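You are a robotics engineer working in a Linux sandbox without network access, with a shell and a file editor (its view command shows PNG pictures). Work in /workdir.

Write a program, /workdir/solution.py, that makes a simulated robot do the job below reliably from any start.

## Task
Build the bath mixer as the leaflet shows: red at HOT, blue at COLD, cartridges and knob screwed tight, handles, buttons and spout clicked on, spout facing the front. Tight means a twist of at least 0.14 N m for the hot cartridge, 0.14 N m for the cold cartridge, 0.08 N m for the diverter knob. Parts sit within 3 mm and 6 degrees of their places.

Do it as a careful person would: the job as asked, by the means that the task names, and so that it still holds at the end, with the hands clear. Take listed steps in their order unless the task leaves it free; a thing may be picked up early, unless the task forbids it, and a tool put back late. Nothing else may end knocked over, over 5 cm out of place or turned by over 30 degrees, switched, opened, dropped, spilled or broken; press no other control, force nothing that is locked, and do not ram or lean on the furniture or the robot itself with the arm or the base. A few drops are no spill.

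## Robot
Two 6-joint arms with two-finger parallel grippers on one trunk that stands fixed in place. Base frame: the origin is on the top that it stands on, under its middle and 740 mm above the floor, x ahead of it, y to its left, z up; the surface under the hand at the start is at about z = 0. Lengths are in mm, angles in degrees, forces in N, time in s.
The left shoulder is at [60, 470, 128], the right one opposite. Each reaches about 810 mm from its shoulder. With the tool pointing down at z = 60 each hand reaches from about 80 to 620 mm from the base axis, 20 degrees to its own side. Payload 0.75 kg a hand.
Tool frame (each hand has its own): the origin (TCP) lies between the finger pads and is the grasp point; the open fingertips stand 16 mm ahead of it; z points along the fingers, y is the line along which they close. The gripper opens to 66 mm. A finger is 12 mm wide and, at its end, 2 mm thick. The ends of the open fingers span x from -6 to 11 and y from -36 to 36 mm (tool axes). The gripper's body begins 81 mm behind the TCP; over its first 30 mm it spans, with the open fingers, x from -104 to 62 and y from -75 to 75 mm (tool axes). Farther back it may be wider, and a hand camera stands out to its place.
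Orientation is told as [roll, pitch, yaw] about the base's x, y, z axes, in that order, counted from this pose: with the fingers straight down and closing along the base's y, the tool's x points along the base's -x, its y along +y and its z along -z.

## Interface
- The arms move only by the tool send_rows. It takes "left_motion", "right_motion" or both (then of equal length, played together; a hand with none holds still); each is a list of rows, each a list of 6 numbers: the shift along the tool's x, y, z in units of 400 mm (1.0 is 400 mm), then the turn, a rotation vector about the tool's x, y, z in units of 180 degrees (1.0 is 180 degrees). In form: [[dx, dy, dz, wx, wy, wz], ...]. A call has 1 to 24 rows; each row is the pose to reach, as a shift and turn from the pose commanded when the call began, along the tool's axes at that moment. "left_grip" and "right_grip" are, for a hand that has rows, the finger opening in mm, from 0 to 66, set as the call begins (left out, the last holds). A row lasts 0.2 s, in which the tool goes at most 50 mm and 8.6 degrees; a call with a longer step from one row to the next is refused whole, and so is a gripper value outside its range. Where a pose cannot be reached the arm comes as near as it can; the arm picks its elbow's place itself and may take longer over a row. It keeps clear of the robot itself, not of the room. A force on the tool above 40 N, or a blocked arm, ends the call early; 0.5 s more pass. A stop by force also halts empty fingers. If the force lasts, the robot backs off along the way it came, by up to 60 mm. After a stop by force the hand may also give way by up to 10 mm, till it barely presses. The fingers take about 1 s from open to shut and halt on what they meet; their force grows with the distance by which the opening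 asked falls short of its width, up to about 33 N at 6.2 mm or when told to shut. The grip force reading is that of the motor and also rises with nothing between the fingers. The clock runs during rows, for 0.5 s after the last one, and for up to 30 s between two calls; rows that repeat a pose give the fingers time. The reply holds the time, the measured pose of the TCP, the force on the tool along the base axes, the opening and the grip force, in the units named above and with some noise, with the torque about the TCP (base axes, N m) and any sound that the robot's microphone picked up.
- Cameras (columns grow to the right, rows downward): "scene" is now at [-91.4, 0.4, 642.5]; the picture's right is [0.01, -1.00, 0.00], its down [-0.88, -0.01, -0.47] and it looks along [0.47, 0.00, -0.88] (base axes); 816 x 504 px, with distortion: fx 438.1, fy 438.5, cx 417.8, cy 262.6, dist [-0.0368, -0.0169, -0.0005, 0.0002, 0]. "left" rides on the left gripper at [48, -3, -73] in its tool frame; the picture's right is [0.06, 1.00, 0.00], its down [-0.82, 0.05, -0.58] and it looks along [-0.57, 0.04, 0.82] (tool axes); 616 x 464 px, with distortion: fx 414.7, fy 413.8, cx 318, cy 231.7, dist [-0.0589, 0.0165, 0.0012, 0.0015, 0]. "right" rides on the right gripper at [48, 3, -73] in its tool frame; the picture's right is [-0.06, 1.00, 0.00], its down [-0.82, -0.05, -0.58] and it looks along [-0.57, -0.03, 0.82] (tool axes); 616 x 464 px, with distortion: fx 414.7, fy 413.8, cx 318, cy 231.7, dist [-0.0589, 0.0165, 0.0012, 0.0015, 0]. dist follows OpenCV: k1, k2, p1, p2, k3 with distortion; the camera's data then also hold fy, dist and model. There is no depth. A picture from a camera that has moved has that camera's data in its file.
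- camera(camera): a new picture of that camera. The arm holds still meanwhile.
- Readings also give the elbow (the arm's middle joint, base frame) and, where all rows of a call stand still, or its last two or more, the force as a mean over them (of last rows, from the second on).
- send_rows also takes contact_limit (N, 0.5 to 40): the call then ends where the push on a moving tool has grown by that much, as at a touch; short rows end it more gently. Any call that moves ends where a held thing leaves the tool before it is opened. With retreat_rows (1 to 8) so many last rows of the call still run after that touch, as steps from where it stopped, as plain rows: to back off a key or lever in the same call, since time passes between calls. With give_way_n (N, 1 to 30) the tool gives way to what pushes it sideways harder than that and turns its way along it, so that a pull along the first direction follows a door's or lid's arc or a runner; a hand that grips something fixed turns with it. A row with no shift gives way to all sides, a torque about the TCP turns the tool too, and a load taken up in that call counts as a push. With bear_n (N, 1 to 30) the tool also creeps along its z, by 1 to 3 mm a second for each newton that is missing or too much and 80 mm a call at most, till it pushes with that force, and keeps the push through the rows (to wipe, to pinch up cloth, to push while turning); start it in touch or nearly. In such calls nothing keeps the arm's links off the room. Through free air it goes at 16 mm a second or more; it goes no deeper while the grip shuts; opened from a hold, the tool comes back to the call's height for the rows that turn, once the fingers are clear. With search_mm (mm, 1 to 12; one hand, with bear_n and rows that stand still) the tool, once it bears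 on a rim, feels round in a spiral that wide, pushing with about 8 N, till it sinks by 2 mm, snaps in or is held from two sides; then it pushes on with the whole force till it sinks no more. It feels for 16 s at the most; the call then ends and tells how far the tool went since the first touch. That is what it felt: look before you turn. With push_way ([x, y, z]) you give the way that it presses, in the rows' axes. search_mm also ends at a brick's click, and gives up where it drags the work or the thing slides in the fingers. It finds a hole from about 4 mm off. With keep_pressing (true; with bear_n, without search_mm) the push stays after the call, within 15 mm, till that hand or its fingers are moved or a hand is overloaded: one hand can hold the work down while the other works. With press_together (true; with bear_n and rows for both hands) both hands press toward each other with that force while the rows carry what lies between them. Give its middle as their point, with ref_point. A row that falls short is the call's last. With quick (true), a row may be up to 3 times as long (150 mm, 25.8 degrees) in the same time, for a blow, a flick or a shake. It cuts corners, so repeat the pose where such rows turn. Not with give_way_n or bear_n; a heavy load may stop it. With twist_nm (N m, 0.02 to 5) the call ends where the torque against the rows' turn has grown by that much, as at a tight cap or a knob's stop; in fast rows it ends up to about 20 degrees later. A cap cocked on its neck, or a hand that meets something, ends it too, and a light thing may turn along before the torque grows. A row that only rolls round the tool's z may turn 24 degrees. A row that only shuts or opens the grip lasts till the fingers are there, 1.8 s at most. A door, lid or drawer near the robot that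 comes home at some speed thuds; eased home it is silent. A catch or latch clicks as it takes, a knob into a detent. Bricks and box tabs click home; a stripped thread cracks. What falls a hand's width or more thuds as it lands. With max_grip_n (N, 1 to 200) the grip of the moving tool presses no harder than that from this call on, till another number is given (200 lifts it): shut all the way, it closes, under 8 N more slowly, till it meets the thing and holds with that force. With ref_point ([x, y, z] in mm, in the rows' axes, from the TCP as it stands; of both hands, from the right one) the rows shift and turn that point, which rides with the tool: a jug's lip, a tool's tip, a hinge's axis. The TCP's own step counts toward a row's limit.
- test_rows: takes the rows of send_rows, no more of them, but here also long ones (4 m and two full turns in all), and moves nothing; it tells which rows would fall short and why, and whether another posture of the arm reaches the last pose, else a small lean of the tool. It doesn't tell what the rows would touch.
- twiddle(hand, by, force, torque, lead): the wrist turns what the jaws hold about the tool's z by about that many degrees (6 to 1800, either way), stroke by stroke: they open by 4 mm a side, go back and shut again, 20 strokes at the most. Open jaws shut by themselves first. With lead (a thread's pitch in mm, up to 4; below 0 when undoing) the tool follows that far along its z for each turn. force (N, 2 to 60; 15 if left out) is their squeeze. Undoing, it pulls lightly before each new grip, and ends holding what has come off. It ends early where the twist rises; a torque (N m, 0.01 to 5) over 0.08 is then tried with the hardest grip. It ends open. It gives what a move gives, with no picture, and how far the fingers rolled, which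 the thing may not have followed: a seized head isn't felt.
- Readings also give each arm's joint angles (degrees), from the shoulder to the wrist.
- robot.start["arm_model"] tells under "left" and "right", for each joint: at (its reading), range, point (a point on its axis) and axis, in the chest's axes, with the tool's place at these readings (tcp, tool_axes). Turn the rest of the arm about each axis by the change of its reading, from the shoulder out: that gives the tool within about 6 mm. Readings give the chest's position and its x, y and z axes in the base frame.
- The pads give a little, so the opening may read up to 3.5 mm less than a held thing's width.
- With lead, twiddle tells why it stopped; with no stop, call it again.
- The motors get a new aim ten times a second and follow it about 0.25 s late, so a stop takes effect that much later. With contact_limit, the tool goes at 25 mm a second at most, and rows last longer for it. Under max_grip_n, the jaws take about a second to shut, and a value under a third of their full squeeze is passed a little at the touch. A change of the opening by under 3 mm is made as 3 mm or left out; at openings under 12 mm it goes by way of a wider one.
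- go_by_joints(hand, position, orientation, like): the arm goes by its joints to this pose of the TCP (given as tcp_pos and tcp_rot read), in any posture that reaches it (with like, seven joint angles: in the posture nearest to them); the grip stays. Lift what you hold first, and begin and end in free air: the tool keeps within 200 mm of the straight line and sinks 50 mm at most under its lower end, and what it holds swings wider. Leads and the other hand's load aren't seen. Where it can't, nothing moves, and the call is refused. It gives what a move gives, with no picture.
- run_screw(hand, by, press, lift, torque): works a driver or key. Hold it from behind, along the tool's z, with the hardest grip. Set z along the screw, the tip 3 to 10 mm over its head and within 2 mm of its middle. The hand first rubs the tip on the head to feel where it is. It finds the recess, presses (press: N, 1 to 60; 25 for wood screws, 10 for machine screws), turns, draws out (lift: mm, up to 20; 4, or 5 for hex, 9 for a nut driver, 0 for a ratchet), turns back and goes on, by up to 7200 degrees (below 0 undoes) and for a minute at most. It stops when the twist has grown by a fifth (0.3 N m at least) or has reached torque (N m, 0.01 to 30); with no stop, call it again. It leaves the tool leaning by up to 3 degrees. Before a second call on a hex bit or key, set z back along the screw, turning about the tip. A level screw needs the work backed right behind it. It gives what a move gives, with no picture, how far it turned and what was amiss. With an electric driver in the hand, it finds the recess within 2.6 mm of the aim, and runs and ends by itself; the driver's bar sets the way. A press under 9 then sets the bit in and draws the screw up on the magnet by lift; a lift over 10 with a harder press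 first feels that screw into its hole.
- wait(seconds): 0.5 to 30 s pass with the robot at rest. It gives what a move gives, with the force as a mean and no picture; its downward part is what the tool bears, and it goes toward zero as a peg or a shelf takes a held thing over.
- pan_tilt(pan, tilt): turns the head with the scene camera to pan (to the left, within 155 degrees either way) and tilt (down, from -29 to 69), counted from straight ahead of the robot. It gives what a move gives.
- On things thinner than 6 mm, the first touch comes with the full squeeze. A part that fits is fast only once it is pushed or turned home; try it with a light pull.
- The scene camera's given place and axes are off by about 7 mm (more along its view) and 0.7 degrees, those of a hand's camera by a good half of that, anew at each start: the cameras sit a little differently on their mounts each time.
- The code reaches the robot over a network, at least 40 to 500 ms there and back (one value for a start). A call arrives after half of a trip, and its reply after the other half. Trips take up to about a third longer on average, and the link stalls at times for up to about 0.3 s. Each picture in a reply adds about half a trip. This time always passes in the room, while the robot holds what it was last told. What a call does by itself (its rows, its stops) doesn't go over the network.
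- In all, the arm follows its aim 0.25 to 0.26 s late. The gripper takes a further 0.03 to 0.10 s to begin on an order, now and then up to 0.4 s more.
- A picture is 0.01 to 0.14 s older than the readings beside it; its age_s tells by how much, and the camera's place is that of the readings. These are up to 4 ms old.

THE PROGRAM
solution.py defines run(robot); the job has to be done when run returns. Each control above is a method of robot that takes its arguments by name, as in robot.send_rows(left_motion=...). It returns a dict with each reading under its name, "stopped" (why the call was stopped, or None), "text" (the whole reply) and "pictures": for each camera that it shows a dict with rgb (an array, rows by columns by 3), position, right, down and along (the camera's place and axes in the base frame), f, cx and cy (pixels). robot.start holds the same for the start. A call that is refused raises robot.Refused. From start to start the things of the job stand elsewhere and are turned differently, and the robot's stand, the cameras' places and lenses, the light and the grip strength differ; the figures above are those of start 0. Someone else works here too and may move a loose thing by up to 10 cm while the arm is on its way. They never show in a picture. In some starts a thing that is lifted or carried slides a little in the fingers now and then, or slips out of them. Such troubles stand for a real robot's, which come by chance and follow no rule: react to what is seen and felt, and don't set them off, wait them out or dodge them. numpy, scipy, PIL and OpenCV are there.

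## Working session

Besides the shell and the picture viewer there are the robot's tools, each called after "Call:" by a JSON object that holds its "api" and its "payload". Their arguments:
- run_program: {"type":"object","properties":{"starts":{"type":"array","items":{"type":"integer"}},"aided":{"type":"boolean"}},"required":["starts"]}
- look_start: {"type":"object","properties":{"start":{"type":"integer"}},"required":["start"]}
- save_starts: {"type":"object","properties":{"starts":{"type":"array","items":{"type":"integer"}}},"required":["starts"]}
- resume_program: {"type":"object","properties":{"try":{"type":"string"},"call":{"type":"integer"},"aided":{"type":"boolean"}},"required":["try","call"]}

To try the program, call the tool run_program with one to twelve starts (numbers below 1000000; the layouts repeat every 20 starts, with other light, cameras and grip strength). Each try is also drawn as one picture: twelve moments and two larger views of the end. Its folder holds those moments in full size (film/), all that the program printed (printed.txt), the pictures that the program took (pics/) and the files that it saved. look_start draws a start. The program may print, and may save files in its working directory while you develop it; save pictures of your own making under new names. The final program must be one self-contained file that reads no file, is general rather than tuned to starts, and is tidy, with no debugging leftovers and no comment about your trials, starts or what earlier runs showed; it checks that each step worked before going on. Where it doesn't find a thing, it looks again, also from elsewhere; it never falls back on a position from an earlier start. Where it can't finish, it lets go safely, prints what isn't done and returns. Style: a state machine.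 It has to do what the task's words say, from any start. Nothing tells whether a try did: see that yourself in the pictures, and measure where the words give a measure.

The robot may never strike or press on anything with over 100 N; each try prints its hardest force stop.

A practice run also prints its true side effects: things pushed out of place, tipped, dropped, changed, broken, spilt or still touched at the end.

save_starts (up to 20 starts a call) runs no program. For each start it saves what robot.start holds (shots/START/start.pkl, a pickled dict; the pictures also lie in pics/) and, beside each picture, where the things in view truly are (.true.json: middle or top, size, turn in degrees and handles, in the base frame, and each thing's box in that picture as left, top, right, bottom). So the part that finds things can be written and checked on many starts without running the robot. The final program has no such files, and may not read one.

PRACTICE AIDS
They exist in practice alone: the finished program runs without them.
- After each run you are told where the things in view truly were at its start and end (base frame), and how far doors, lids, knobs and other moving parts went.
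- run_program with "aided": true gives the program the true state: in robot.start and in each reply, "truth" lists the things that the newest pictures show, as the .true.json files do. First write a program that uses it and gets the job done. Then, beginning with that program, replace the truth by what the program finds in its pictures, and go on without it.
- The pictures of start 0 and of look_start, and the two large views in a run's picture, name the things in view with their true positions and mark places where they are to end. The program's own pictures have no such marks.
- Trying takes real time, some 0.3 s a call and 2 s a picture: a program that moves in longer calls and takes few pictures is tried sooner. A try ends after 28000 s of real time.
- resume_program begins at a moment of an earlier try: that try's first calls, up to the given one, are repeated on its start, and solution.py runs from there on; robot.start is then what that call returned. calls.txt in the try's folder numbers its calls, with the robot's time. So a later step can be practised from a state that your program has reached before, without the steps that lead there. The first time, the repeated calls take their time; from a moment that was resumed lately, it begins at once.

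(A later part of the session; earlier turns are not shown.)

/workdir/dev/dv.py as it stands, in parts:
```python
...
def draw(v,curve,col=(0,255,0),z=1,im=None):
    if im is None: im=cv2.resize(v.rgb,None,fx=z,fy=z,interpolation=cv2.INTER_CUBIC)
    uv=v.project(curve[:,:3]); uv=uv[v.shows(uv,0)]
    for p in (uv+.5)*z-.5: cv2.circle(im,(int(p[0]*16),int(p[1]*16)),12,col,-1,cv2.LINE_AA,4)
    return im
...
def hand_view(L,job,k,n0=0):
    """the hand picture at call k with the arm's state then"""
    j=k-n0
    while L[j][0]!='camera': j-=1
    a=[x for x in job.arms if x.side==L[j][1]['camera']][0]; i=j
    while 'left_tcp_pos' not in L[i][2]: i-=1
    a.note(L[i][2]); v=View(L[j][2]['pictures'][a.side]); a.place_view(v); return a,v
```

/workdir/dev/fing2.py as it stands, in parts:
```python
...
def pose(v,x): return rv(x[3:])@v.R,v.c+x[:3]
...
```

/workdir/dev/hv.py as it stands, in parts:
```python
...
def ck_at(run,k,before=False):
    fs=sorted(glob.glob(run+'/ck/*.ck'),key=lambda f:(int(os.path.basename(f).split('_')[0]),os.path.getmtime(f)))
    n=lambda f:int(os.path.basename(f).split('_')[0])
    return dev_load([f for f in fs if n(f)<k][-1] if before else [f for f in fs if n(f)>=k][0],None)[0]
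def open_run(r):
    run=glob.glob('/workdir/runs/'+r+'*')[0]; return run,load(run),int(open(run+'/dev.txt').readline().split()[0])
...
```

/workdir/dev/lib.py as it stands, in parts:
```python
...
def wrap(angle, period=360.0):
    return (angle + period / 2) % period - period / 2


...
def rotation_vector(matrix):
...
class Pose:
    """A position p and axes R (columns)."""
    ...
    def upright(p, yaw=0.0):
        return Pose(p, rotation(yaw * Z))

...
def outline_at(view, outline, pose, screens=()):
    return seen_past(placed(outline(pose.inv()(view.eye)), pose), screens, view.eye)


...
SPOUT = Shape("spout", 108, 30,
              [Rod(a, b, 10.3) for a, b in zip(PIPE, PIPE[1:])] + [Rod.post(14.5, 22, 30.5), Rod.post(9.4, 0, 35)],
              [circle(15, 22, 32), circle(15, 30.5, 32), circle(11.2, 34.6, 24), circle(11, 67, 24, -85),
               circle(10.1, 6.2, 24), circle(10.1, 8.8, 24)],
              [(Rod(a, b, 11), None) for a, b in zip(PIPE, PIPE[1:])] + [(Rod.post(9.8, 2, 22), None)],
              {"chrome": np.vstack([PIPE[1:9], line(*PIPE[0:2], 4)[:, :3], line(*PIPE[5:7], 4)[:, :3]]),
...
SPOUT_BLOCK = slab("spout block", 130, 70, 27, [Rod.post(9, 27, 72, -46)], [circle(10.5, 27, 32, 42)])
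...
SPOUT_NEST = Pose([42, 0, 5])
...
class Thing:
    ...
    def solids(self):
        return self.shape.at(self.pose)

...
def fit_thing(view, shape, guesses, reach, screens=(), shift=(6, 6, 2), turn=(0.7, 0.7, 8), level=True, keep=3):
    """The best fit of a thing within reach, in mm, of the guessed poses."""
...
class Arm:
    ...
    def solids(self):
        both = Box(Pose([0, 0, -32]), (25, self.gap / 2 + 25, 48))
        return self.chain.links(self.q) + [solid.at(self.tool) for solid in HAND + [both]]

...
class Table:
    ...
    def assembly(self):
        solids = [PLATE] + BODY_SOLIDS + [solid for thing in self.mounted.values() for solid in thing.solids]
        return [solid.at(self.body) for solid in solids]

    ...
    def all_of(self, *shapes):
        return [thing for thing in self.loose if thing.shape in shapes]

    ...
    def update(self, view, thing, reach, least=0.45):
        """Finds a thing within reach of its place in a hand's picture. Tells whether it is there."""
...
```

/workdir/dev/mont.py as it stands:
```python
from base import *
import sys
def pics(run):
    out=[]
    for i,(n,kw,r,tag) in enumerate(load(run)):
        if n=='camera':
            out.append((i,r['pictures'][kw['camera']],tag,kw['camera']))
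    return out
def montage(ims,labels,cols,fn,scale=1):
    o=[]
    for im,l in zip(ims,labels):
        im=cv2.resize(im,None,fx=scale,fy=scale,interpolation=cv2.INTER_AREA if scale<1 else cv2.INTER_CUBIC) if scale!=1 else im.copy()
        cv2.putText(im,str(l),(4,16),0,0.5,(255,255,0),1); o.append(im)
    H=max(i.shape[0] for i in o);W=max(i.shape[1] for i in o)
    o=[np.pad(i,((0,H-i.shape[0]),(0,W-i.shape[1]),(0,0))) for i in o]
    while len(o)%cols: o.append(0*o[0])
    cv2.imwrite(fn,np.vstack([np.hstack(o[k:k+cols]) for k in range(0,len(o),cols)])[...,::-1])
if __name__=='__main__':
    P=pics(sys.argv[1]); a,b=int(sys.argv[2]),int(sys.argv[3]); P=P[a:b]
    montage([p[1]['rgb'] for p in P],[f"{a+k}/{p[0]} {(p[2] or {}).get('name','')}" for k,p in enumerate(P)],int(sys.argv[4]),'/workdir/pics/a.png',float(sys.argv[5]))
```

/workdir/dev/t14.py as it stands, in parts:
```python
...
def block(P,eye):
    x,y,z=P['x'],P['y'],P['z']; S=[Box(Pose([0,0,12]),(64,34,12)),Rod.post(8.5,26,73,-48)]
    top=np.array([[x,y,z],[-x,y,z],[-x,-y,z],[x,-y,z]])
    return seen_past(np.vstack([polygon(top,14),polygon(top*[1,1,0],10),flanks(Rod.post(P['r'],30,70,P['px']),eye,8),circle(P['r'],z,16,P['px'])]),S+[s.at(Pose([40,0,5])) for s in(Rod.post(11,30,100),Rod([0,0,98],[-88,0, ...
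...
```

```bash
cd /workdir/dev; cat e30.py; cat ed.py lg.sh; cat src/10_geometry.py | grep -n "^def \|^class \|    def "
```

```text
import lib
from base import Log
def run(robot):
    robot=lib._DEV['robot']=Log(robot); job=Job(robot); arm=job.arms[0]; job.park(job.arms[1])
    rng=np.random.default_rng(1)
    for k in range(28):
        r=[380,470,540,565][k%4]; h=rng.uniform(-50,10)
        goal=Pose(arm.chain.shoulder*[1,1,0]+rotation(h*Z)@[r,0,150],rotation((h+rng.uniform(-60,60))*Z)@DOWN)
        if not arm.reaches(goal): goal=aloft(arm,goal,0)
        far=Pose(arm.chain.shoulder*[1,1,0]+rotation(rng.uniform(-60,30)*Z)@[rng.uniform(250,420),0,200],DOWN)
        arm.follow(list(np.linspace(arm.q,arm.joints(far),12)[1:]))
        up=aloft(arm,goal,185)
        arm.follow(list(np.linspace(arm.q,arm.joints(up),14)[1:])); e0=arm.tool.p-up.p
        arm.move(goal); rot=rotation(-h*Z)
        tip=lambda g:rot@(arm.tool(16*Z)-g(16*Z))
        out=[tip(goal)]; mode=(k//4)%2
        g=goal.shifted(np.r_[rng.uniform(-1.5,1.5,2),0])
        for i in range(3):
            t=g.shifted((arm.tool.p[2]-g.p[2]-3)*Z)
            arm.move(t,3) if mode else arm.creep(arm.tool.toward(t,.8))
            out.append(tip(t))
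        for i in range(2):
            t=g.shifted((arm.tool.p[2]-g.p[2]-4)*Z); arm.bear(t,0); out.append(tip(t))
        p=arm.tool; arm.relax(); out.append(tip(p))
        dev(r,mode,rot@e0,*out)
def sub(p,*pairs):
    p='/workdir/dev/src/'+p+('' if p.endswith('.py') else '.py'); s=open(p).read()
    for a,b in pairs:
        assert s.count(a)>=1,a
        s=s.replace(a,b)
    open(p,'w').write(s)
#!/bin/bash
# lg.sh run pattern before after
grep -m${5:-1} -B$3 -A$4 "$2" /workdir/runs/$1*/dev.txt | cut -c1-${W:-140}
7:def norm(v):
11:def unit(v):
15:def wrap(angle, period=360.0):
19:def heading(v):
23:def angle_between(a, b):
27:def rotation(vector):
32:def rotation_vector(matrix):
41:def turn_onto(a, b):
46:def orthonormal(matrix):
51:class Pose:
54:    def __init__(self, p=(0, 0, 0), R=np.eye(3)):
59:    def upright(p, yaw=0.0):
62:    def __matmul__(self, other):
65:    def __call__(self, points):
68:    def inv(self):
71:    def shifted(self, by):
74:    def turned(self, R, about):
77:    def toward(self, other, share):
82:    def yaw(self):
86:    def tilt(self):
91:class Rod:
97:    def __post_init__(self):
104:    def post(r, z0, z1, x=0.0, y=0.0):
107:    def at(self, pose):
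110:    def skin(self, spacing=12.0):
115:    def distance(self, points):
121:    def hides(self, points, eye):
137:class Box:
142:    def __post_init__(self):
145:    def at(self, pose):
148:    def skin(self, spacing=16.0):
154:    def distance(self, points):
158:    def hides(self, points, eye):
167:def gaps(points, solids, far=40.0):
177:def circle(r, z, count=40, x=0.0, y=0.0):
182:def line(a, b, count=10, trim=0.08):
188:def polygon(points, count=8, trim=0.12):
192:def corners(count, r, z, turn=0.0):
197:def flanks(rod, eye, count=6, end_r=None):
207:def placed(curve, pose):
211:def seen_past(curve, solids, eye):
```

```bash
cd /workdir/runs; for r in 028_*; do echo $r; grep -n -A14 -- "-- APPROACH spout" $r/dev.txt | grep "seen\|held\|plan" | cut -c1-190; grep -A30 -- "-- INSERT spout" $r/dev.txt | grep "inserted\|press\|lined" | cut -c1-150 | head -8; done
```

```text
028_start40
435-647 seen [-2.4 1.2 -3.9] 0.02 0.84 0.81 0.00
436-647 plan right spout 3.9 [364.0 -343.7 -0.1] [307.3 -94.6 68.5] [20.0 4.0 119.0 4.0 59.0 -141.0] [54.0 19.0 84.0 4.0 80.0 -125.0] lean 0.00
438-649 seen [-0.4 0.2 4.0] 0.46 0.81 0.73 0.00
441-658 held [0.9 0.1 -0.2] [0.0 -0.2 0.5] 0.42 0.38 0.06 0.00 21.1
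444-662 held [-0.1 0.2 -0.1] [-0.1 -0.2 0.2] 0.40 0.42 0.13 0.00 21.1
664 lined up [0.8 1.2 2.9]
668 inserted [0.1 -0.7 0.5] 
669 press [-0.2 -0.2 -1.1] [5.0 5.3 11.6] 21.1 
670 press [-0.3 -0.2 -1.3] [1.2 0.9 18.2] 21.1 
671 press [-0.2 -0.5 -2.4] [-1.3 -2.1 22.5] 21.1 heard: snap
028_start42
466-692 seen [-2.4 3.5 -2.8] -0.36 0.76 0.72 0.00
467-692 plan right spout 3.7 [388.8 -337.8 1.5] [361.2 -54.3 68.5] [22.0 8.0 115.0 1.0 58.0 -127.0] [54.0 33.0 62.0 1.0 85.0 -123.0] lean 0.00
469-694 seen [-1.1 -0.3 3.1] 0.00 0.72 0.65 0.00
472-700 held [1.7 -0.1 0.4] [-0.1 -0.3 -0.1] 0.31 0.13 0.03 0.00 21.1
475-704 held [1.5 -0.3 0.7] [-0.1 -0.5 -0.2] 0.32 0.13 0.09 0.00 21.1
706 lined up [0.8 0.7 -2.5]
709 inserted [-1.7 -0.2 -2.3] 
710 press [-2.2 -0.2 -4.6] [9.0 14.7 5.1] 21.1 
711 press [-2.3 -0.3 -4.8] [7.8 10.3 8.5] 21.1 
712 press [-2.4 -0.5 -5.0] [5.3 7.2 12.4] 21.1 
713 press [-2.3 -0.5 -5.3] [1.9 2.6 16.6] 21.1 
714 press [-2.5 -0.7 -6.3] [-0.8 -0.9 21.1] 21.4 heard: snap
028_start43
439-651 seen [-3.3 4.1 0.0] 0.24 0.82 0.82 0.00
440-651 plan right spout 9.6 [374.4 -270.2 3.0] [311.8 1.7 68.5] [33.0 10.0 112.0 -2.0 59.0 -159.0] [63.0 38.0 53.0 -2.0 90.0 -118.0] lean 2.00
442-653 seen [-0.4 -0.8 1.9] -0.22 0.71 0.71 0.00
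445-661 held [0.8 -0.1 0.1] [0.1 0.6 0.0] 0.45 0.29 0.14 0.00 21.1
448-665 held [1.0 0.2 0.9] [-0.2 0.3 0.2] 0.39 0.30 0.17 0.00 21.1
666 lined up [0.9 1.5 -0.2]
669 inserted [0.1 -0.3 -1.6] 
670 press [-0.2 0.0 -1.6] [9.0 20.0 2.5] 21.1 
671 press [-0.1 0.2 -1.7] [6.7 16.5 7.2] 21.1 
672 press [-0.1 0.1 -1.7] [4.7 9.8 11.9] 21.1 
673 press [-0.1 0.1 -2.0] [3.1 7.1 15.2] 21.1 
674 press [0.0 -0.0 -1.8] [0.1 -0.3 16.9] 21.1 
675 press [0.2 -0.0 -2.0] [-1.9 -1.7 22.7] 21.1 
028_start44
028_start45
428-625 seen [-3.9 4.2 -1.3] 0.22 0.73 0.49 0.00
429-625 plan right spout into its block 11.1 [485.4 -169.9 13.9] [443.1 -167.1 5.7] [14.0 34.0 94.0 58.0 60.0 -113.0] [23.0 47.0 60.0 39.0 97.0 61.0] lean 45.0
431-627 seen [-2.3 1.0 -0.1] 0.40 0.57 0.29 0.00
434-635 held [-0.2 0.1 0.1] [-0.1 0.1 0.0] 0.34 0.37 0.10 0.00 21.2
437-641 held [-0.8 0.2 0.4] [-0.3 -0.3 -0.1] 0.42 0.35 0.03 0.00 21.2
438-641 seen [-5.0 2.7 -1.6] 0.55 0.59 0.59 0.00
441-648 reply t 1090.0 [-3.9 -0.4 -0.7] 21.2 the right tool went since the first touch: [1.1, -1.0, -20.1] | stopped in row 3 (right hand): it sank and bears again, or is held from two sides
445-656 seen [3.3 -1.0 -4.8] -2.94 0.70 0.44 0.00
446-656 plan right spout 26.0 [441.3 -165.1 -1.5] [306.5 44.4 68.5] [40.0 45.0 54.0 -2.0 96.0 -7.0] [69.0 47.0 38.0 -13.0 92.0 -110.0] lean 14.0
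448-658 seen [2.3 3.6 -0.1] -0.29 0.56 0.41 0.00
451-666 held [-0.5 -0.2 1.4] [-0.0 -0.2 -0.0] 0.29 0.25 0.13 0.00 21.2
454-670 held [1.4 1.5 2.7] [0.1 -0.1 -0.2] 0.38 0.32 0.16 0.00 21.2
671 lined up [2.7 2.2 -1.0]
674 inserted [-0.8 -1.0 13.0] 
677 inserted [-1.0 1.5 -0.4] 
678 press [-2.5 2.7 1.2] [5.6 17.0 10.9] 21.2 
679 press [-2.1 3.2 1.3] [3.7 13.0 14.0] 21.2 
680 press [-2.2 3.6 0.9] [3.0 10.2 16.9] 21.2 
681 press [-2.4 4.1 0.6] [1.4 10.0 18.5] 21.2 
682 press [-2.6 4.4 0.5] [0.9 7.9 21.9] 21.2 
028_start46
028_start47
449-710 seen [2.0 -2.6 1.6] 0.11 0.78 0.53 0.00
450-710 plan right spout into its block 6.0 [536.3 -429.0 16.5] [503.9 -389.9 5.3] [-19.0 20.0 120.0 74.0 45.0 -125.0] [21.0 49.0 57.0 -26.0 111.0 -39.0] lean 45.0
452-712 seen [-0.7 -1.3 0.5] -0.19 0.62 0.31 0.00
455-719 held [-0.2 0.3 -0.6] [-0.1 -0.3 0.1] 0.31 0.34 0.12 0.00 21.3
458-725 held [0.1 -0.2 0.3] [0.3 0.0 -0.0] 0.29 0.34 0.07 0.00 21.3
459-725 seen [-1.0 0.3 3.0] -0.46 0.58 0.58 0.00
467-740 seen [-1.7 -0.0 -3.4] -0.02 0.85 0.68 0.00
468-740 plan right spout 4.0 [501.1 -389.9 4.1] [368.8 -92.8 68.5] [10.0 21.0 94.0 0.0 66.0 -139.0] [51.0 24.0 76.0 0.0 80.0 -130.0] lean 0.00
470-742 seen [0.9 -0.4 1.0] 0.03 0.82 0.56 0.00
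473-749 held [0.2 0.2 0.9] [-0.0 0.5 -0.1] 0.40 0.28 0.06 0.00 21.3
476-753 held [-0.1 -0.1 0.3] [0.1 0.2 -0.3] 0.42 0.40 0.16 0.00 21.3
755 lined up [-0.1 -0.3 6.2]
760 inserted [0.3 0.0 -2.5] 
761 press [1.0 0.3 -2.9] [3.4 3.8 13.1] 21.3 
762 press [1.1 0.3 -3.0] [1.6 0.9 17.3] 21.3 
763 press [1.2 0.2 -4.6] [-1.3 -3.4 22.0] 21.3 heard: snap
028_start56
```

```bash
cd /workdir/dev; cat hv.py; cat base.py | head -50; grep -n "^def " dv.py; ls /workdir/runs/028_start45/ck | sort -n | tail -12 | tr '\n' ' '
```

```text
"""hv.py run call[,call..] [zoom] [crop]: hand pictures with the held/handled thing's outline as in the next checkpoint"""
from dv import *
import lib,glob,sys,os
lib._DEV['file']=open('/dev/null','w')
def ck_at(run,k,before=False):
    fs=sorted(glob.glob(run+'/ck/*.ck'),key=lambda f:(int(os.path.basename(f).split('_')[0]),os.path.getmtime(f)))
    n=lambda f:int(os.path.basename(f).split('_')[0])
    return dev_load([f for f in fs if n(f)<k][-1] if before else [f for f in fs if n(f)>=k][0],None)[0]
def open_run(r):
    run=glob.glob('/workdir/runs/'+r+'*')[0]; return run,load(run),int(open(run+'/dev.txt').readline().split()[0])
if __name__=='__main__':
    run,L,n0=open_run(sys.argv[1]); ks=[int(k) for k in sys.argv[2].split(',')]; z=float(sys.argv[3]) if len(sys.argv)>3 else 1
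    c=[int(int(v)*z) for v in sys.argv[4].split(',')] if len(sys.argv)>4 else [0,0,9999,9999]; ims=[]
    for k in ks:
        job=ck_at(run,k); a,v=hand_view(L,job,k,n0); pose=a.tool@job.held if job.held is not None else job.thing.pose
        v.rgb=((v.rgb/255.)**.75*255).astype(np.uint8)
        ims.append(draw(v,outline_at(v,job.thing.shape.outline,pose),z=z)[c[1]:c[3],c[0]:c[2]])
    montage(ims,ks,int(sys.argv[5]) if len(sys.argv)>5 else 2,'/workdir/pics/a.png',1)
import numpy as np, pickle, time, cv2
from scipy.spatial.transform import Rotation as Rot
R0=np.diag([-1.,1,-1])
def rot(rpy): return Rot.from_euler('xyz',rpy,degrees=True).as_matrix()@R0
def rpy_of(R): return Rot.from_matrix(R@R0).as_euler('xyz',degrees=True)
def rv(w): return Rot.from_rotvec(np.asarray(w,float),degrees=True).as_matrix()
def rvec(R): return Rot.from_matrix(R).as_rotvec(degrees=True)
class Log:
    """robot proxy that logs every call"""
    def __init__(s,robot):
        s.r=robot; s.start=robot.start; s.Refused=robot.Refused; s.f=open('log.pkl','wb'); s.tag=None; s.n=0
        s.put('start',{},robot.start)
    def put(s,name,kw,r):
        r=dict(r)
        if r.get('pictures'):
            r['pictures']={c:{**p,'rgb':cv2.imencode('.png',p['rgb'])[1].tobytes()} for c,p in r['pictures'].items()}
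        pickle.dump((name,kw,r,s.tag),s.f); s.f.flush()
    def __getattr__(s,name):
        def f(**kw):
            r=getattr(s.r,name)(**kw); s.n+=1; s.put(name,kw,r); return r
        return f
def load(run,pics=True):
    out=[]
    with open(run+'/log.pkl','rb') as f:
        while True:
            try: e=pickle.load(f)
            except EOFError: break
            if pics:
                for p in (e[2].get('pictures') or {}).values(): p['rgb']=cv2.imdecode(np.frombuffer(p['rgb'],np.uint8),1)
            out.append(e)
    return out
class Simple:
    def __init__(s,robot):
        s.r=Log(robot); st=s.last=robot.start
        s.cmd={h:(np.array(st[h+'_tcp_pos']),R0.copy()) for h in('left','right')}
    def move(s,h,p,R,grip=None,step=30,hold=0,say=True,**extra):
        p0,Ra=s.cmd[h]; Rb=rot(R) if np.ndim(R)==1 else R
        d=Ra.T@(np.array(p)-p0); w=rvec(Ra.T@Rb)
        n=int(max(1,np.linalg.norm(d)/step+1,np.linalg.norm(w)/8+1))
        if n+hold>24:
            s.move(h,(p0+np.array(p))/2,Ra@rv(w/2),grip,step,0,False); return s.move(h,p,Rb,grip,step,hold,say,**extra)
        rows=[[float(v) for v in np.r_[d*(i+1)/n/400,w*(i+1)/n/180]] for i in range(n)]
        rows+=[rows[-1]]*hold
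        kw={h+'_motion':rows,**extra}
        if grip is not None: kw[h+'_grip']=grip
        s.r.tag=dict(h=h,p=np.array(p,float),R=Rb)
        r=s.last=s.r.send_rows(**kw)
        s.cmd[h]=(np.array(p,float),Rb)
        if say: print(h[0],np.round(p,1),'err',np.round(np.array(r[h+'_tcp_pos'])-p,1),np.round(rvec(rot(r[h+'_tcp_rot'])@Rb.T),1),'F',r[h+'_wrist_force'],r[h+'_moment'],r['stopped'] or '',r['time_s'])
        return r
8:def replay(run):
17:def draw(v,curve,col=(0,255,0),z=1,im=None):
22:def truth_of(i):
24:def run_truth(run):
30:def true_body(run):
33:def things(i):
35:def scene(i):
37:def ortho(v,origin,ex,ey,x0,x1,y0,y1,s=9,gamma=.8):
48:def hand_view(L,job,k,n0=0):
656_GRASP.ck 666_CARRY.ck 669_INSERT.ck 677_PRESS.ck 685_CHECK.ck 689_SEARCH.ck 705_SCOUT.ck 729_SEARCH.ck 745_SCOUT.ck 769_SEARCH.ck 785_SCOUT.ck 809_FINISH.ck 
```

```bash
cd /workdir/dev; sed -n 44,60p dv.py; cat > sp4.py <<'E'
from hv import *
ims=[];ks=[]
for r,calls in (('028_start45',(656,658)),('028_start47',(740,742)),('028_start40',(647,649)),('028_start42',(692,694)),('028_start43',(651,653))):
    run,L,n0=open_run(r)
    for k in calls:
        job=ck_at(run,k,True); 
        after=ck_at(run,k); job.plan=after.plan if k==calls[0] and False else job.plan
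        a,v=hand_view(L,job,k,n0); t=job.table
        spout=t.all_of(SPOUT)[0]; block=t.all_of(SPOUT_BLOCK)[0]
        b0=block.pose; ok=t.update(v,block,22 if k==calls[0] else 12,0.3)
        foot=block.pose(SPOUT_NEST.p)
        s0=spout.pose
        screens=t.assembly()+[block.solids[0]]
        seen=fit_thing(v,SPOUT,[Pose.upright(foot,s0.yaw+d) for d in(-4,0,4)],2,screens,(0.7,0.7,0.5),(2,2,6),keep=5)
        t.update(v,spout,22 if k==calls[0] else 6)
        print(r,k,ok,'foot',foot.round(1),'nested',(seen.pose.p-foot).round(1),'lean',rotation_vector(Pose.upright([0,0,0],seen.pose.yaw).R.T@seen.pose.R).round(1),round(seen.support,2),'| alone',(spout.pose.p-foot).round(1),round(wrap(seen.pose.yaw-block.pose.yaw)))
        v.rgb=((v.rgb/255.)**.75*255).astype(np.uint8)
        im=draw(v,outline_at(v,SPOUT.outline,seen.pose,screens)); im=draw(v,outline_at(v,SPOUT_BLOCK.outline,block.pose,seen.solids),(255,0,0),im=im)
        if r[-2:] in('45','47'): ims.append(im); ks.append(k)
montage(ims,ks,2,'/workdir/pics/a.png',1)
E
python3 sp4.py
```

```text
            if x%step==0 and y%step==0: cv2.drawMarker(im,(int((x-x0)*s),int((y1-y)*s)),(0,0,255) if x%(2*step) or y%(2*step) else (255,0,255),cv2.MARKER_CROSS,5)
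            if x==x0 and y%(2*step)==0: cv2.putText(im,str(y),(0,int((y1-y)*s)+4),0,.4,(0,0,0))
            if y==y0 and x%(2*step)==0: cv2.putText(im,str(x),(int((x-x0)*s)-6,im.shape[0]-2),0,.4,(0,0,0))
    return im
def hand_view(L,job,k,n0=0):
    """the hand picture at call k with the arm's state then"""
    j=k-n0
    while L[j][0]!='camera': j-=1
    a=[x for x in job.arms if x.side==L[j][1]['camera']][0]; i=j
    while 'left_tcp_pos' not in L[i][2]: i-=1
    a.note(L[i][2]); v=View(L[j][2]['pictures'][a.side]); a.place_view(v); return a,v
028_start45 656 False foot [ 438.  -164.1    3.3] nested [-0.5 -1.8 -0.1] lean [-0.9 -0.1 -0. ] 0.48 | alone [ 3.3 -1.  -4.8] -154
028_start45 658 True foot [ 441.  -164.2    5.9] nested [-1.3 -0.5 -0.3] lean [-0.6 -2.  -0. ] 0.6 | alone [ 2.6  2.7 -7.5] -152
028_start47 740 True foot [ 503.2 -390.4    5.3] nested [-0.7 -0.4 -0.2] lean [-0.  -1.3 -0. ] 0.83 | alone [-2.   0.4 -0.9] -1
028_start47 742 True foot [ 501.8 -389.5    6.9] nested [ 0.5 -0.8 -0.4] lean [ 0.  -0.4  0. ] 0.75 | alone [ 0.2 -0.8 -1.5] -1
028_start40 647 True foot [ 286.  -317.8    4.3] nested [ 3.1  1.5 -0.1] lean [ 0.2  0.7 -0. ] 0.19 | alone [ 78.1 -26.   -4.8] -179
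028_start40 649 True foot [ 286.  -318.2    6.1] nested [-0.  -0.1 -0. ] lean [-0.2  0.2  0. ] 0.15 | alone [ 78.4 -25.6  -2.3] 180
028_start42 692 True foot [ 316.4 -299.4    6.3] nested [ 2.3 -0.5  0. ] lean [-1.1  0.1  0. ] 0.2 | alone [ 72.3 -38.5  -5.8] 174
028_start42 694 True foot [ 316.3 -299.9    6.4] nested [2.6 0.5 0. ] lean [ 0.2  0.7 -0. ] 0.13 | alone [ 73.1 -38.4  -3. ] 175
028_start43 651 True foot [ 294.1 -285.3    6.7] nested [2.1 1.3 0. ] lean [-1.   0.1  0. ] 0.16 | alone [80.4 15.2 -4.4] 174
028_start43 653 True foot [ 294.1 -285.7    6.8] nested [ 0.8 -0.2 -0.1] lean [ 0.3  0.3 -0. ] 0.14 | alone [79.3 14.  -1.9] 175
```

View /workdir/pics/a.png

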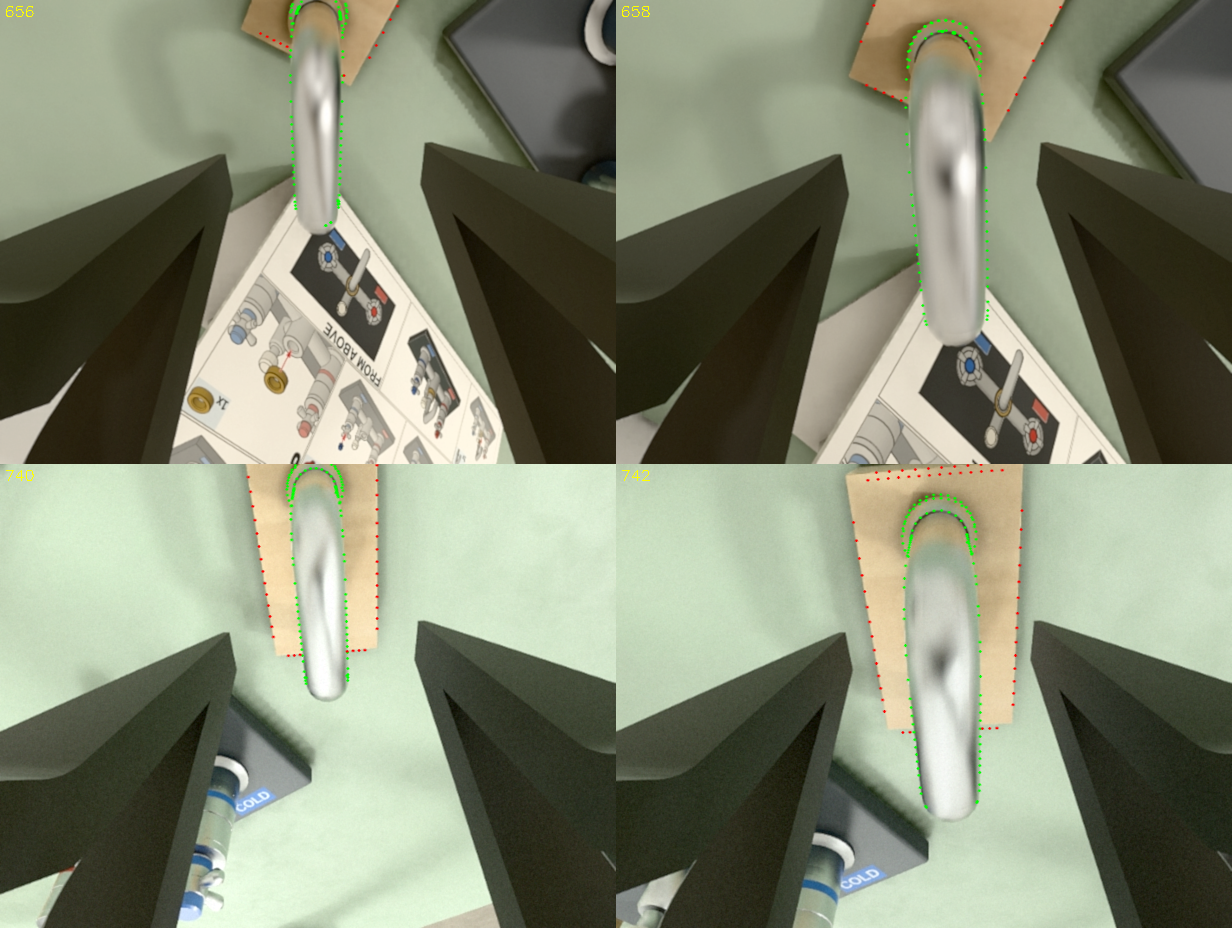

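```bash
cd /workdir/dev; cat ../runs/031_start2/dev.txt | cut -c1-170 | head -30
```

```text
555 [0] std [0.01 0.19 0.46 0.   0.28 0.01] [0.27 0.11 0.57] elbow [-0.4 -0.7 -0.4  0.  -0.1 -0.7  0.1  0.4  0.1 -1.  -0.9 -0.3]
555 [0.3, 0] std [0.   0.16 0.28 0.   0.16 0.  ] [0.26 0.04 1.07] elbow [ 0.2  0.3  0.3  0.4 -0.1  0.3  0.5  0.7  0.6  0.9  0.5  0.8]
555 [0.8, 0] std [0.03 0.21 0.53 0.04 0.33 0.12] [0.43 0.15 1.94] elbow [-0.8 -0.2  0.5 -0.3 -1.4 -0.4 -0.4 -0.5  0.2 -0.2  0.6 -0.3]
555 [2, 0] std [0.02 0.26 0.63 0.07 0.36 0.09] [0.7  0.27 3.39] elbow [ 1.6 -0.1  1.2  1.6  0.5  0.9  1.8  0.4  0.2  1.8  2.   1.7]
555 [0.8, -0.8, 0.8, 0] std [0.05 0.21 0.88 0.08 0.51 0.13] [0.39 0.49 3.36] elbow [-1.1  0.4 -2.2 -2.5 -1.9  0.3  0.2 -0.9 -0.8 -0.7 -1.2 -1.1]
555 [0] waist [0.5 0.9 1.1 1.5 1.4 1.8 2.1 2.  2.4 2.4 2.4 2.8]
555 [0.3, 0] waist [2.3 1.9 1.4 1.8 1.3 0.8 0.7 1.3 1.  1.3 1.7 1.7]
555 [0.8, 0] waist [ 1.4  2.  -0.2  0.4  0.8  1.3  1.5  1.3  1.   0.3  0.8  1.1]
555 [2, 0] waist [1.4 1.6 1.3 1.4 0.5 1.1 1.4 0.9 1.3 1.  1.2 0.5]
450 [0] std [0.   0.03 0.13 0.   0.08 0.  ] [0.32 0.04 0.57] elbow [ 0.   0.1  0.2  0.3  0.1  0.3 -0.   0.1  0.1  0.2  0.  -0.2]
450 [0.3, 0] std [0.08 0.05 0.08 0.   0.1  0.08] [0.25 0.61 0.52] elbow [-0.1 -0.1  0.  -0.2 -0.1 -0.1 -0.1 -0.1 -0.3 -0.1 -0.1 -0.2]
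450 [0.8, 0] std [0.01 0.03 0.16 0.   0.08 0.01] [0.38 0.06 0.88] elbow [ 0.  -0.  -0.4 -0.3 -0.1  0.  -0.1 -0.  -0.1 -0.   0.2 -0.1]
450 [2, 0] std [0.02 0.05 0.24 0.06 0.2  0.17] [0.51 0.14 0.97] elbow [-0.7 -0.6 -0.5 -0.4 -0.6 -1.1 -1.1 -0.9 -1.  -0.9 -0.7 -0.6]
450 [0.8, -0.8, 0.8, 0] std [0.04 0.03 0.09 0.06 0.14 0.09] [0.2  0.4  0.43] elbow [-0.3 -0.4 -0.4 -0.3 -0.3 -0.3 -0.2 -0.2 -0.1 -0.5 -0.3 -0.2]
450 [0] waist [1.1 1.4 1.7 1.9 2.3 2.5 2.5 2.8 3.1 3.2 2.6 2.3]
450 [0.3, 0] waist [2.  2.3 1.7 2.  2.3 1.6 1.9 1.1 1.4 1.7 1.9 2.2]
450 [0.8, 0] waist [2.6 2.3 2.1 2.4 2.7 1.9 2.2 2.5 2.  2.3 2.6 2. ]
450 [2, 0] waist [2.3 2.6 2.  2.3 2.  2.4 2.7 2.6 2.3 2.2 2.5 2.3]
```

```bash
cd /workdir/dev; cat ../runs/030_start2/dev.txt | cut -c1-190 | head -30
```

```text
cat: ../runs/030_start2/dev.txt: No such file or directory
```

```bash
cd /workdir/dev; ls ../runs | tail -8; cat ../runs/030_*/dev.txt | cut -c1-190 | head -30
```

```text
028_start45
028_start46
028_start47
028_start56
029_start2
029_start3
030_start2
031_start2cat: '../runs/030_*/dev.txt': No such file or directory
```

```bash
cd /workdir/dev; head -28 ../runs/029_start2/dev.txt | cut -c1-190
```

```text
12 380 0 [-1.1 0.6 0.7] [0.6 0.5 0.0] [-0.0 -0.1 -0.1] [-0.3 -0.4 -2.1] [-0.2 0.1 2.4] [-0.4 -0.4 -1.3] [-1.1 -0.6 -2.1] [0.2 -0.0 -0.2]
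21 470 0 [-0.9 0.3 -2.0] [-0.4 0.2 1.8] [-0.7 -0.0 0.8] [0.6 -0.6 -0.7] [-0.2 -0.7 0.6] [0.4 -0.5 -0.8] [0.6 -0.4 -0.5] [-0.0 -0.5 0.0]
30 540 0 [-2.0 0.3 0.7] [1.4 -0.1 -0.5] [0.4 0.6 2.0] [0.5 0.7 0.4] [0.7 0.3 0.9] [1.0 0.3 1.0] [0.7 0.1 0.4] [0.1 0.2 -1.1]
39 565 0 [0.2 -4.7 -2.3] [0.1 3.3 0.6] [1.5 2.1 -2.8] [1.3 2.2 -5.7] [-0.6 -0.9 -1.8] [-1.1 -0.8 1.0] [-1.1 -0.9 0.7] [-0.8 0.3 -3.8]
48 380 1 [2.5 2.9 -0.4] [-1.0 -0.4 0.7] [-0.1 -1.7 -0.5] [0.1 0.5 -2.2] [-0.2 0.5 1.6] [-0.7 0.3 0.2] [-0.9 0.4 0.0] [-0.2 0.0 0.1]
57 470 1 [0.1 -1.2 0.1] [0.1 -0.8 2.2] [-0.2 -0.4 -1.0] [-0.6 0.4 -1.3] [-0.1 0.8 -0.2] [0.1 0.7 1.1] [-0.5 0.0 0.5] [0.2 -0.3 0.1]
66 540 1 [1.1 -0.8 -1.3] [-0.2 0.0 0.9] [-0.5 0.5 -0.5] [-0.3 0.2 -0.5] [0.4 -0.5 0.1] [0.7 -0.4 0.1] [0.7 -0.4 2.3] [0.9 0.3 -1.2]
75 565 1 [-0.3 -1.3 -0.2] [0.4 0.4 1.0] [-0.0 0.2 -0.5] [0.2 0.1 0.1] [-0.3 0.1 0.4] [-0.3 0.0 -0.5] [1.0 0.1 0.9] [0.5 -0.4 0.9]
84 380 0 [-0.6 -0.5 0.6] [1.2 -0.1 -1.4] [0.9 0.8 -1.7] [0.3 0.8 0.0] [0.2 0.8 -0.7] [-0.2 0.9 0.0] [-0.2 0.7 0.9] [0.0 -0.0 -0.0]
93 470 0 [-1.0 -4.7 0.2] [1.5 2.1 2.1] [0.1 0.7 0.1] [0.1 1.0 1.3] [-0.5 0.3 0.1] [-0.5 0.3 -0.7] [-0.4 0.2 0.0] [-0.3 0.0 -0.0]
102 540 0 [1.1 -1.6 0.4] [-1.3 2.4 1.5] [-2.5 2.3 2.8] [-1.5 0.5 3.1] [-0.5 0.2 2.8] [0.1 0.2 0.6] [-1.2 0.5 -8.0] [0.1 0.2 -2.8]
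111 565 0 [2.3 -1.0 -0.8] [1.0 1.5 -0.2] [0.1 2.1 -16.0] [-1.2 0.7 1.3] [0.1 0.7 0.4] [-1.1 -0.5 -2.5] [-0.3 -0.3 1.5] [0.4 -0.0 -1.7]
120 380 1 [0.3 0.2 -3.1] [-1.6 0.1 1.1] [-0.8 0.9 -0.5] [0.4 -0.7 0.9] [0.2 -0.1 -0.6] [-0.1 -0.1 -0.9] [-0.2 0.1 -0.9] [1.1 -0.1 -0.0]
129 470 1 [-0.6 0.1 -0.0] [1.4 0.1 0.2] [-1.5 1.2 -3.0] [0.3 -0.3 3.0] [-0.2 -0.3 0.1] [-0.9 -0.6 -1.2] [-0.5 -0.9 1.3] [-0.3 0.1 -0.3]
138 540 1 [-0.4 -1.5 -0.8] [0.0 1.6 0.7] [-0.2 -0.3 -0.3] [0.3 0.6 0.1] [-0.9 0.5 1.3] [1.5 -1.0 -0.9] [0.5 -0.2 -1.7] [-0.5 -0.6 0.4]
147 565 1 [-0.1 3.7 -2.2] [-0.6 -2.7 0.3] [0.0 0.6 -0.3] [0.2 0.3 0.1] [-0.3 -0.0 0.6] [0.3 -0.1 0.0] [0.9 0.1 -0.2] [0.1 0.0 -0.4]
156 380 0 [-1.0 -1.1 -4.1] [-0.1 -0.3 1.6] [0.1 -0.7 1.5] [0.9 -0.5 0.9] [0.1 0.5 0.6] [0.6 0.8 1.6] [0.7 1.0 1.1] [0.0 0.0 0.0]
165 470 0 [-0.1 0.3 -1.4] [0.1 0.1 1.3] [-0.6 -0.1 -3.1] [-0.2 -0.3 2.1] [0.4 -1.0 -0.2] [-0.7 -0.9 -2.0] [-0.1 -0.5 -0.8] [0.3 -0.1 -0.1]
174 540 0 [-1.3 4.5 -0.6] [-0.1 -1.4 0.7] [0.1 -2.3 0.6] [-0.3 -1.7 0.5] [-0.4 -1.7 2.7] [1.0 -1.7 2.1] [1.5 -1.4 2.9] [0.2 -0.1 -4.3]
183 565 0 [-2.5 -0.6 0.3] [-0.1 -0.0 0.3] [1.6 0.1 2.9] [1.0 0.3 -1.7] [-0.6 0.2 -11.0] [-0.8 0.6 0.9] [-0.5 0.7 0.6] [-0.2 0.2 -3.5]
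192 380 1 [1.8 -0.8 -0.0] [-1.0 -0.6 2.4] [-0.2 0.5 -1.2] [0.6 0.5 0.0] [-0.1 0.4 0.6] [0.1 -0.4 -3.7] [0.6 -0.4 -0.7] [1.3 0.0 -0.2]
201 470 1 [-0.7 0.2 -2.2] [-0.4 -0.7 0.9] [0.5 -0.6 0.7] [-0.6 -0.9 -1.1] [0.1 -0.1 0.1] [0.1 0.4 0.5] [-0.1 0.4 0.7] [-1.0 -0.2 0.0]
210 540 1 [-1.7 0.1 -0.6] [1.1 -0.0 0.9] [-0.7 0.4 0.8] [0.1 0.5 -1.3] [0.4 0.5 0.3] [0.0 -0.7 0.1] [-1.1 -0.7 -7.0] [1.3 0.1 -1.0]
219 565 1 [2.5 5.3 -0.5] [-1.0 -4.2 -0.5] [-0.1 -0.4 -0.4] [-1.5 -0.2 0.0] [0.5 0.4 0.7] [-1.1 -0.6 -0.8] [-3.0 0.1 -5.9] [0.5 0.1 -0.4]
228 380 0 [0.6 -1.1 -1.8] [1.1 -0.9 1.7] [-0.5 1.4 -0.9] [0.5 1.6 1.2] [0.1 0.2 0.5] [-0.7 0.2 0.3] [-0.2 0.6 0.8] [0.0 0.2 0.1]
237 470 0 [0.2 -0.9 -1.2] [-0.5 -0.8 0.5] [0.1 -0.4 0.7] [0.3 -0.2 0.0] [-0.6 1.7 0.3] [-1.0 1.6 -0.7] [-0.7 1.6 0.8] [-0.1 0.5 0.1]
246 540 0 [-2.6 1.2 -1.7] [1.2 1.4 0.7] [0.9 -0.0 0.6] [-1.1 -0.2 0.7] [-0.1 -0.2 3.1] [-0.2 -0.3 -2.6] [-0.2 -1.0 -0.5] [0.8 0.1 -1.8]
255 565 0 [0.0 0.4 0.5] [0.9 0.2 -1.3] [1.3 -0.9 -11.4] [0.6 -0.7 0.7] [-0.5 -0.8 0.9] [-0.8 -0.9 0.4] [-1.3 -0.8 0.8] [-1.4 -0.2 2.3]
```

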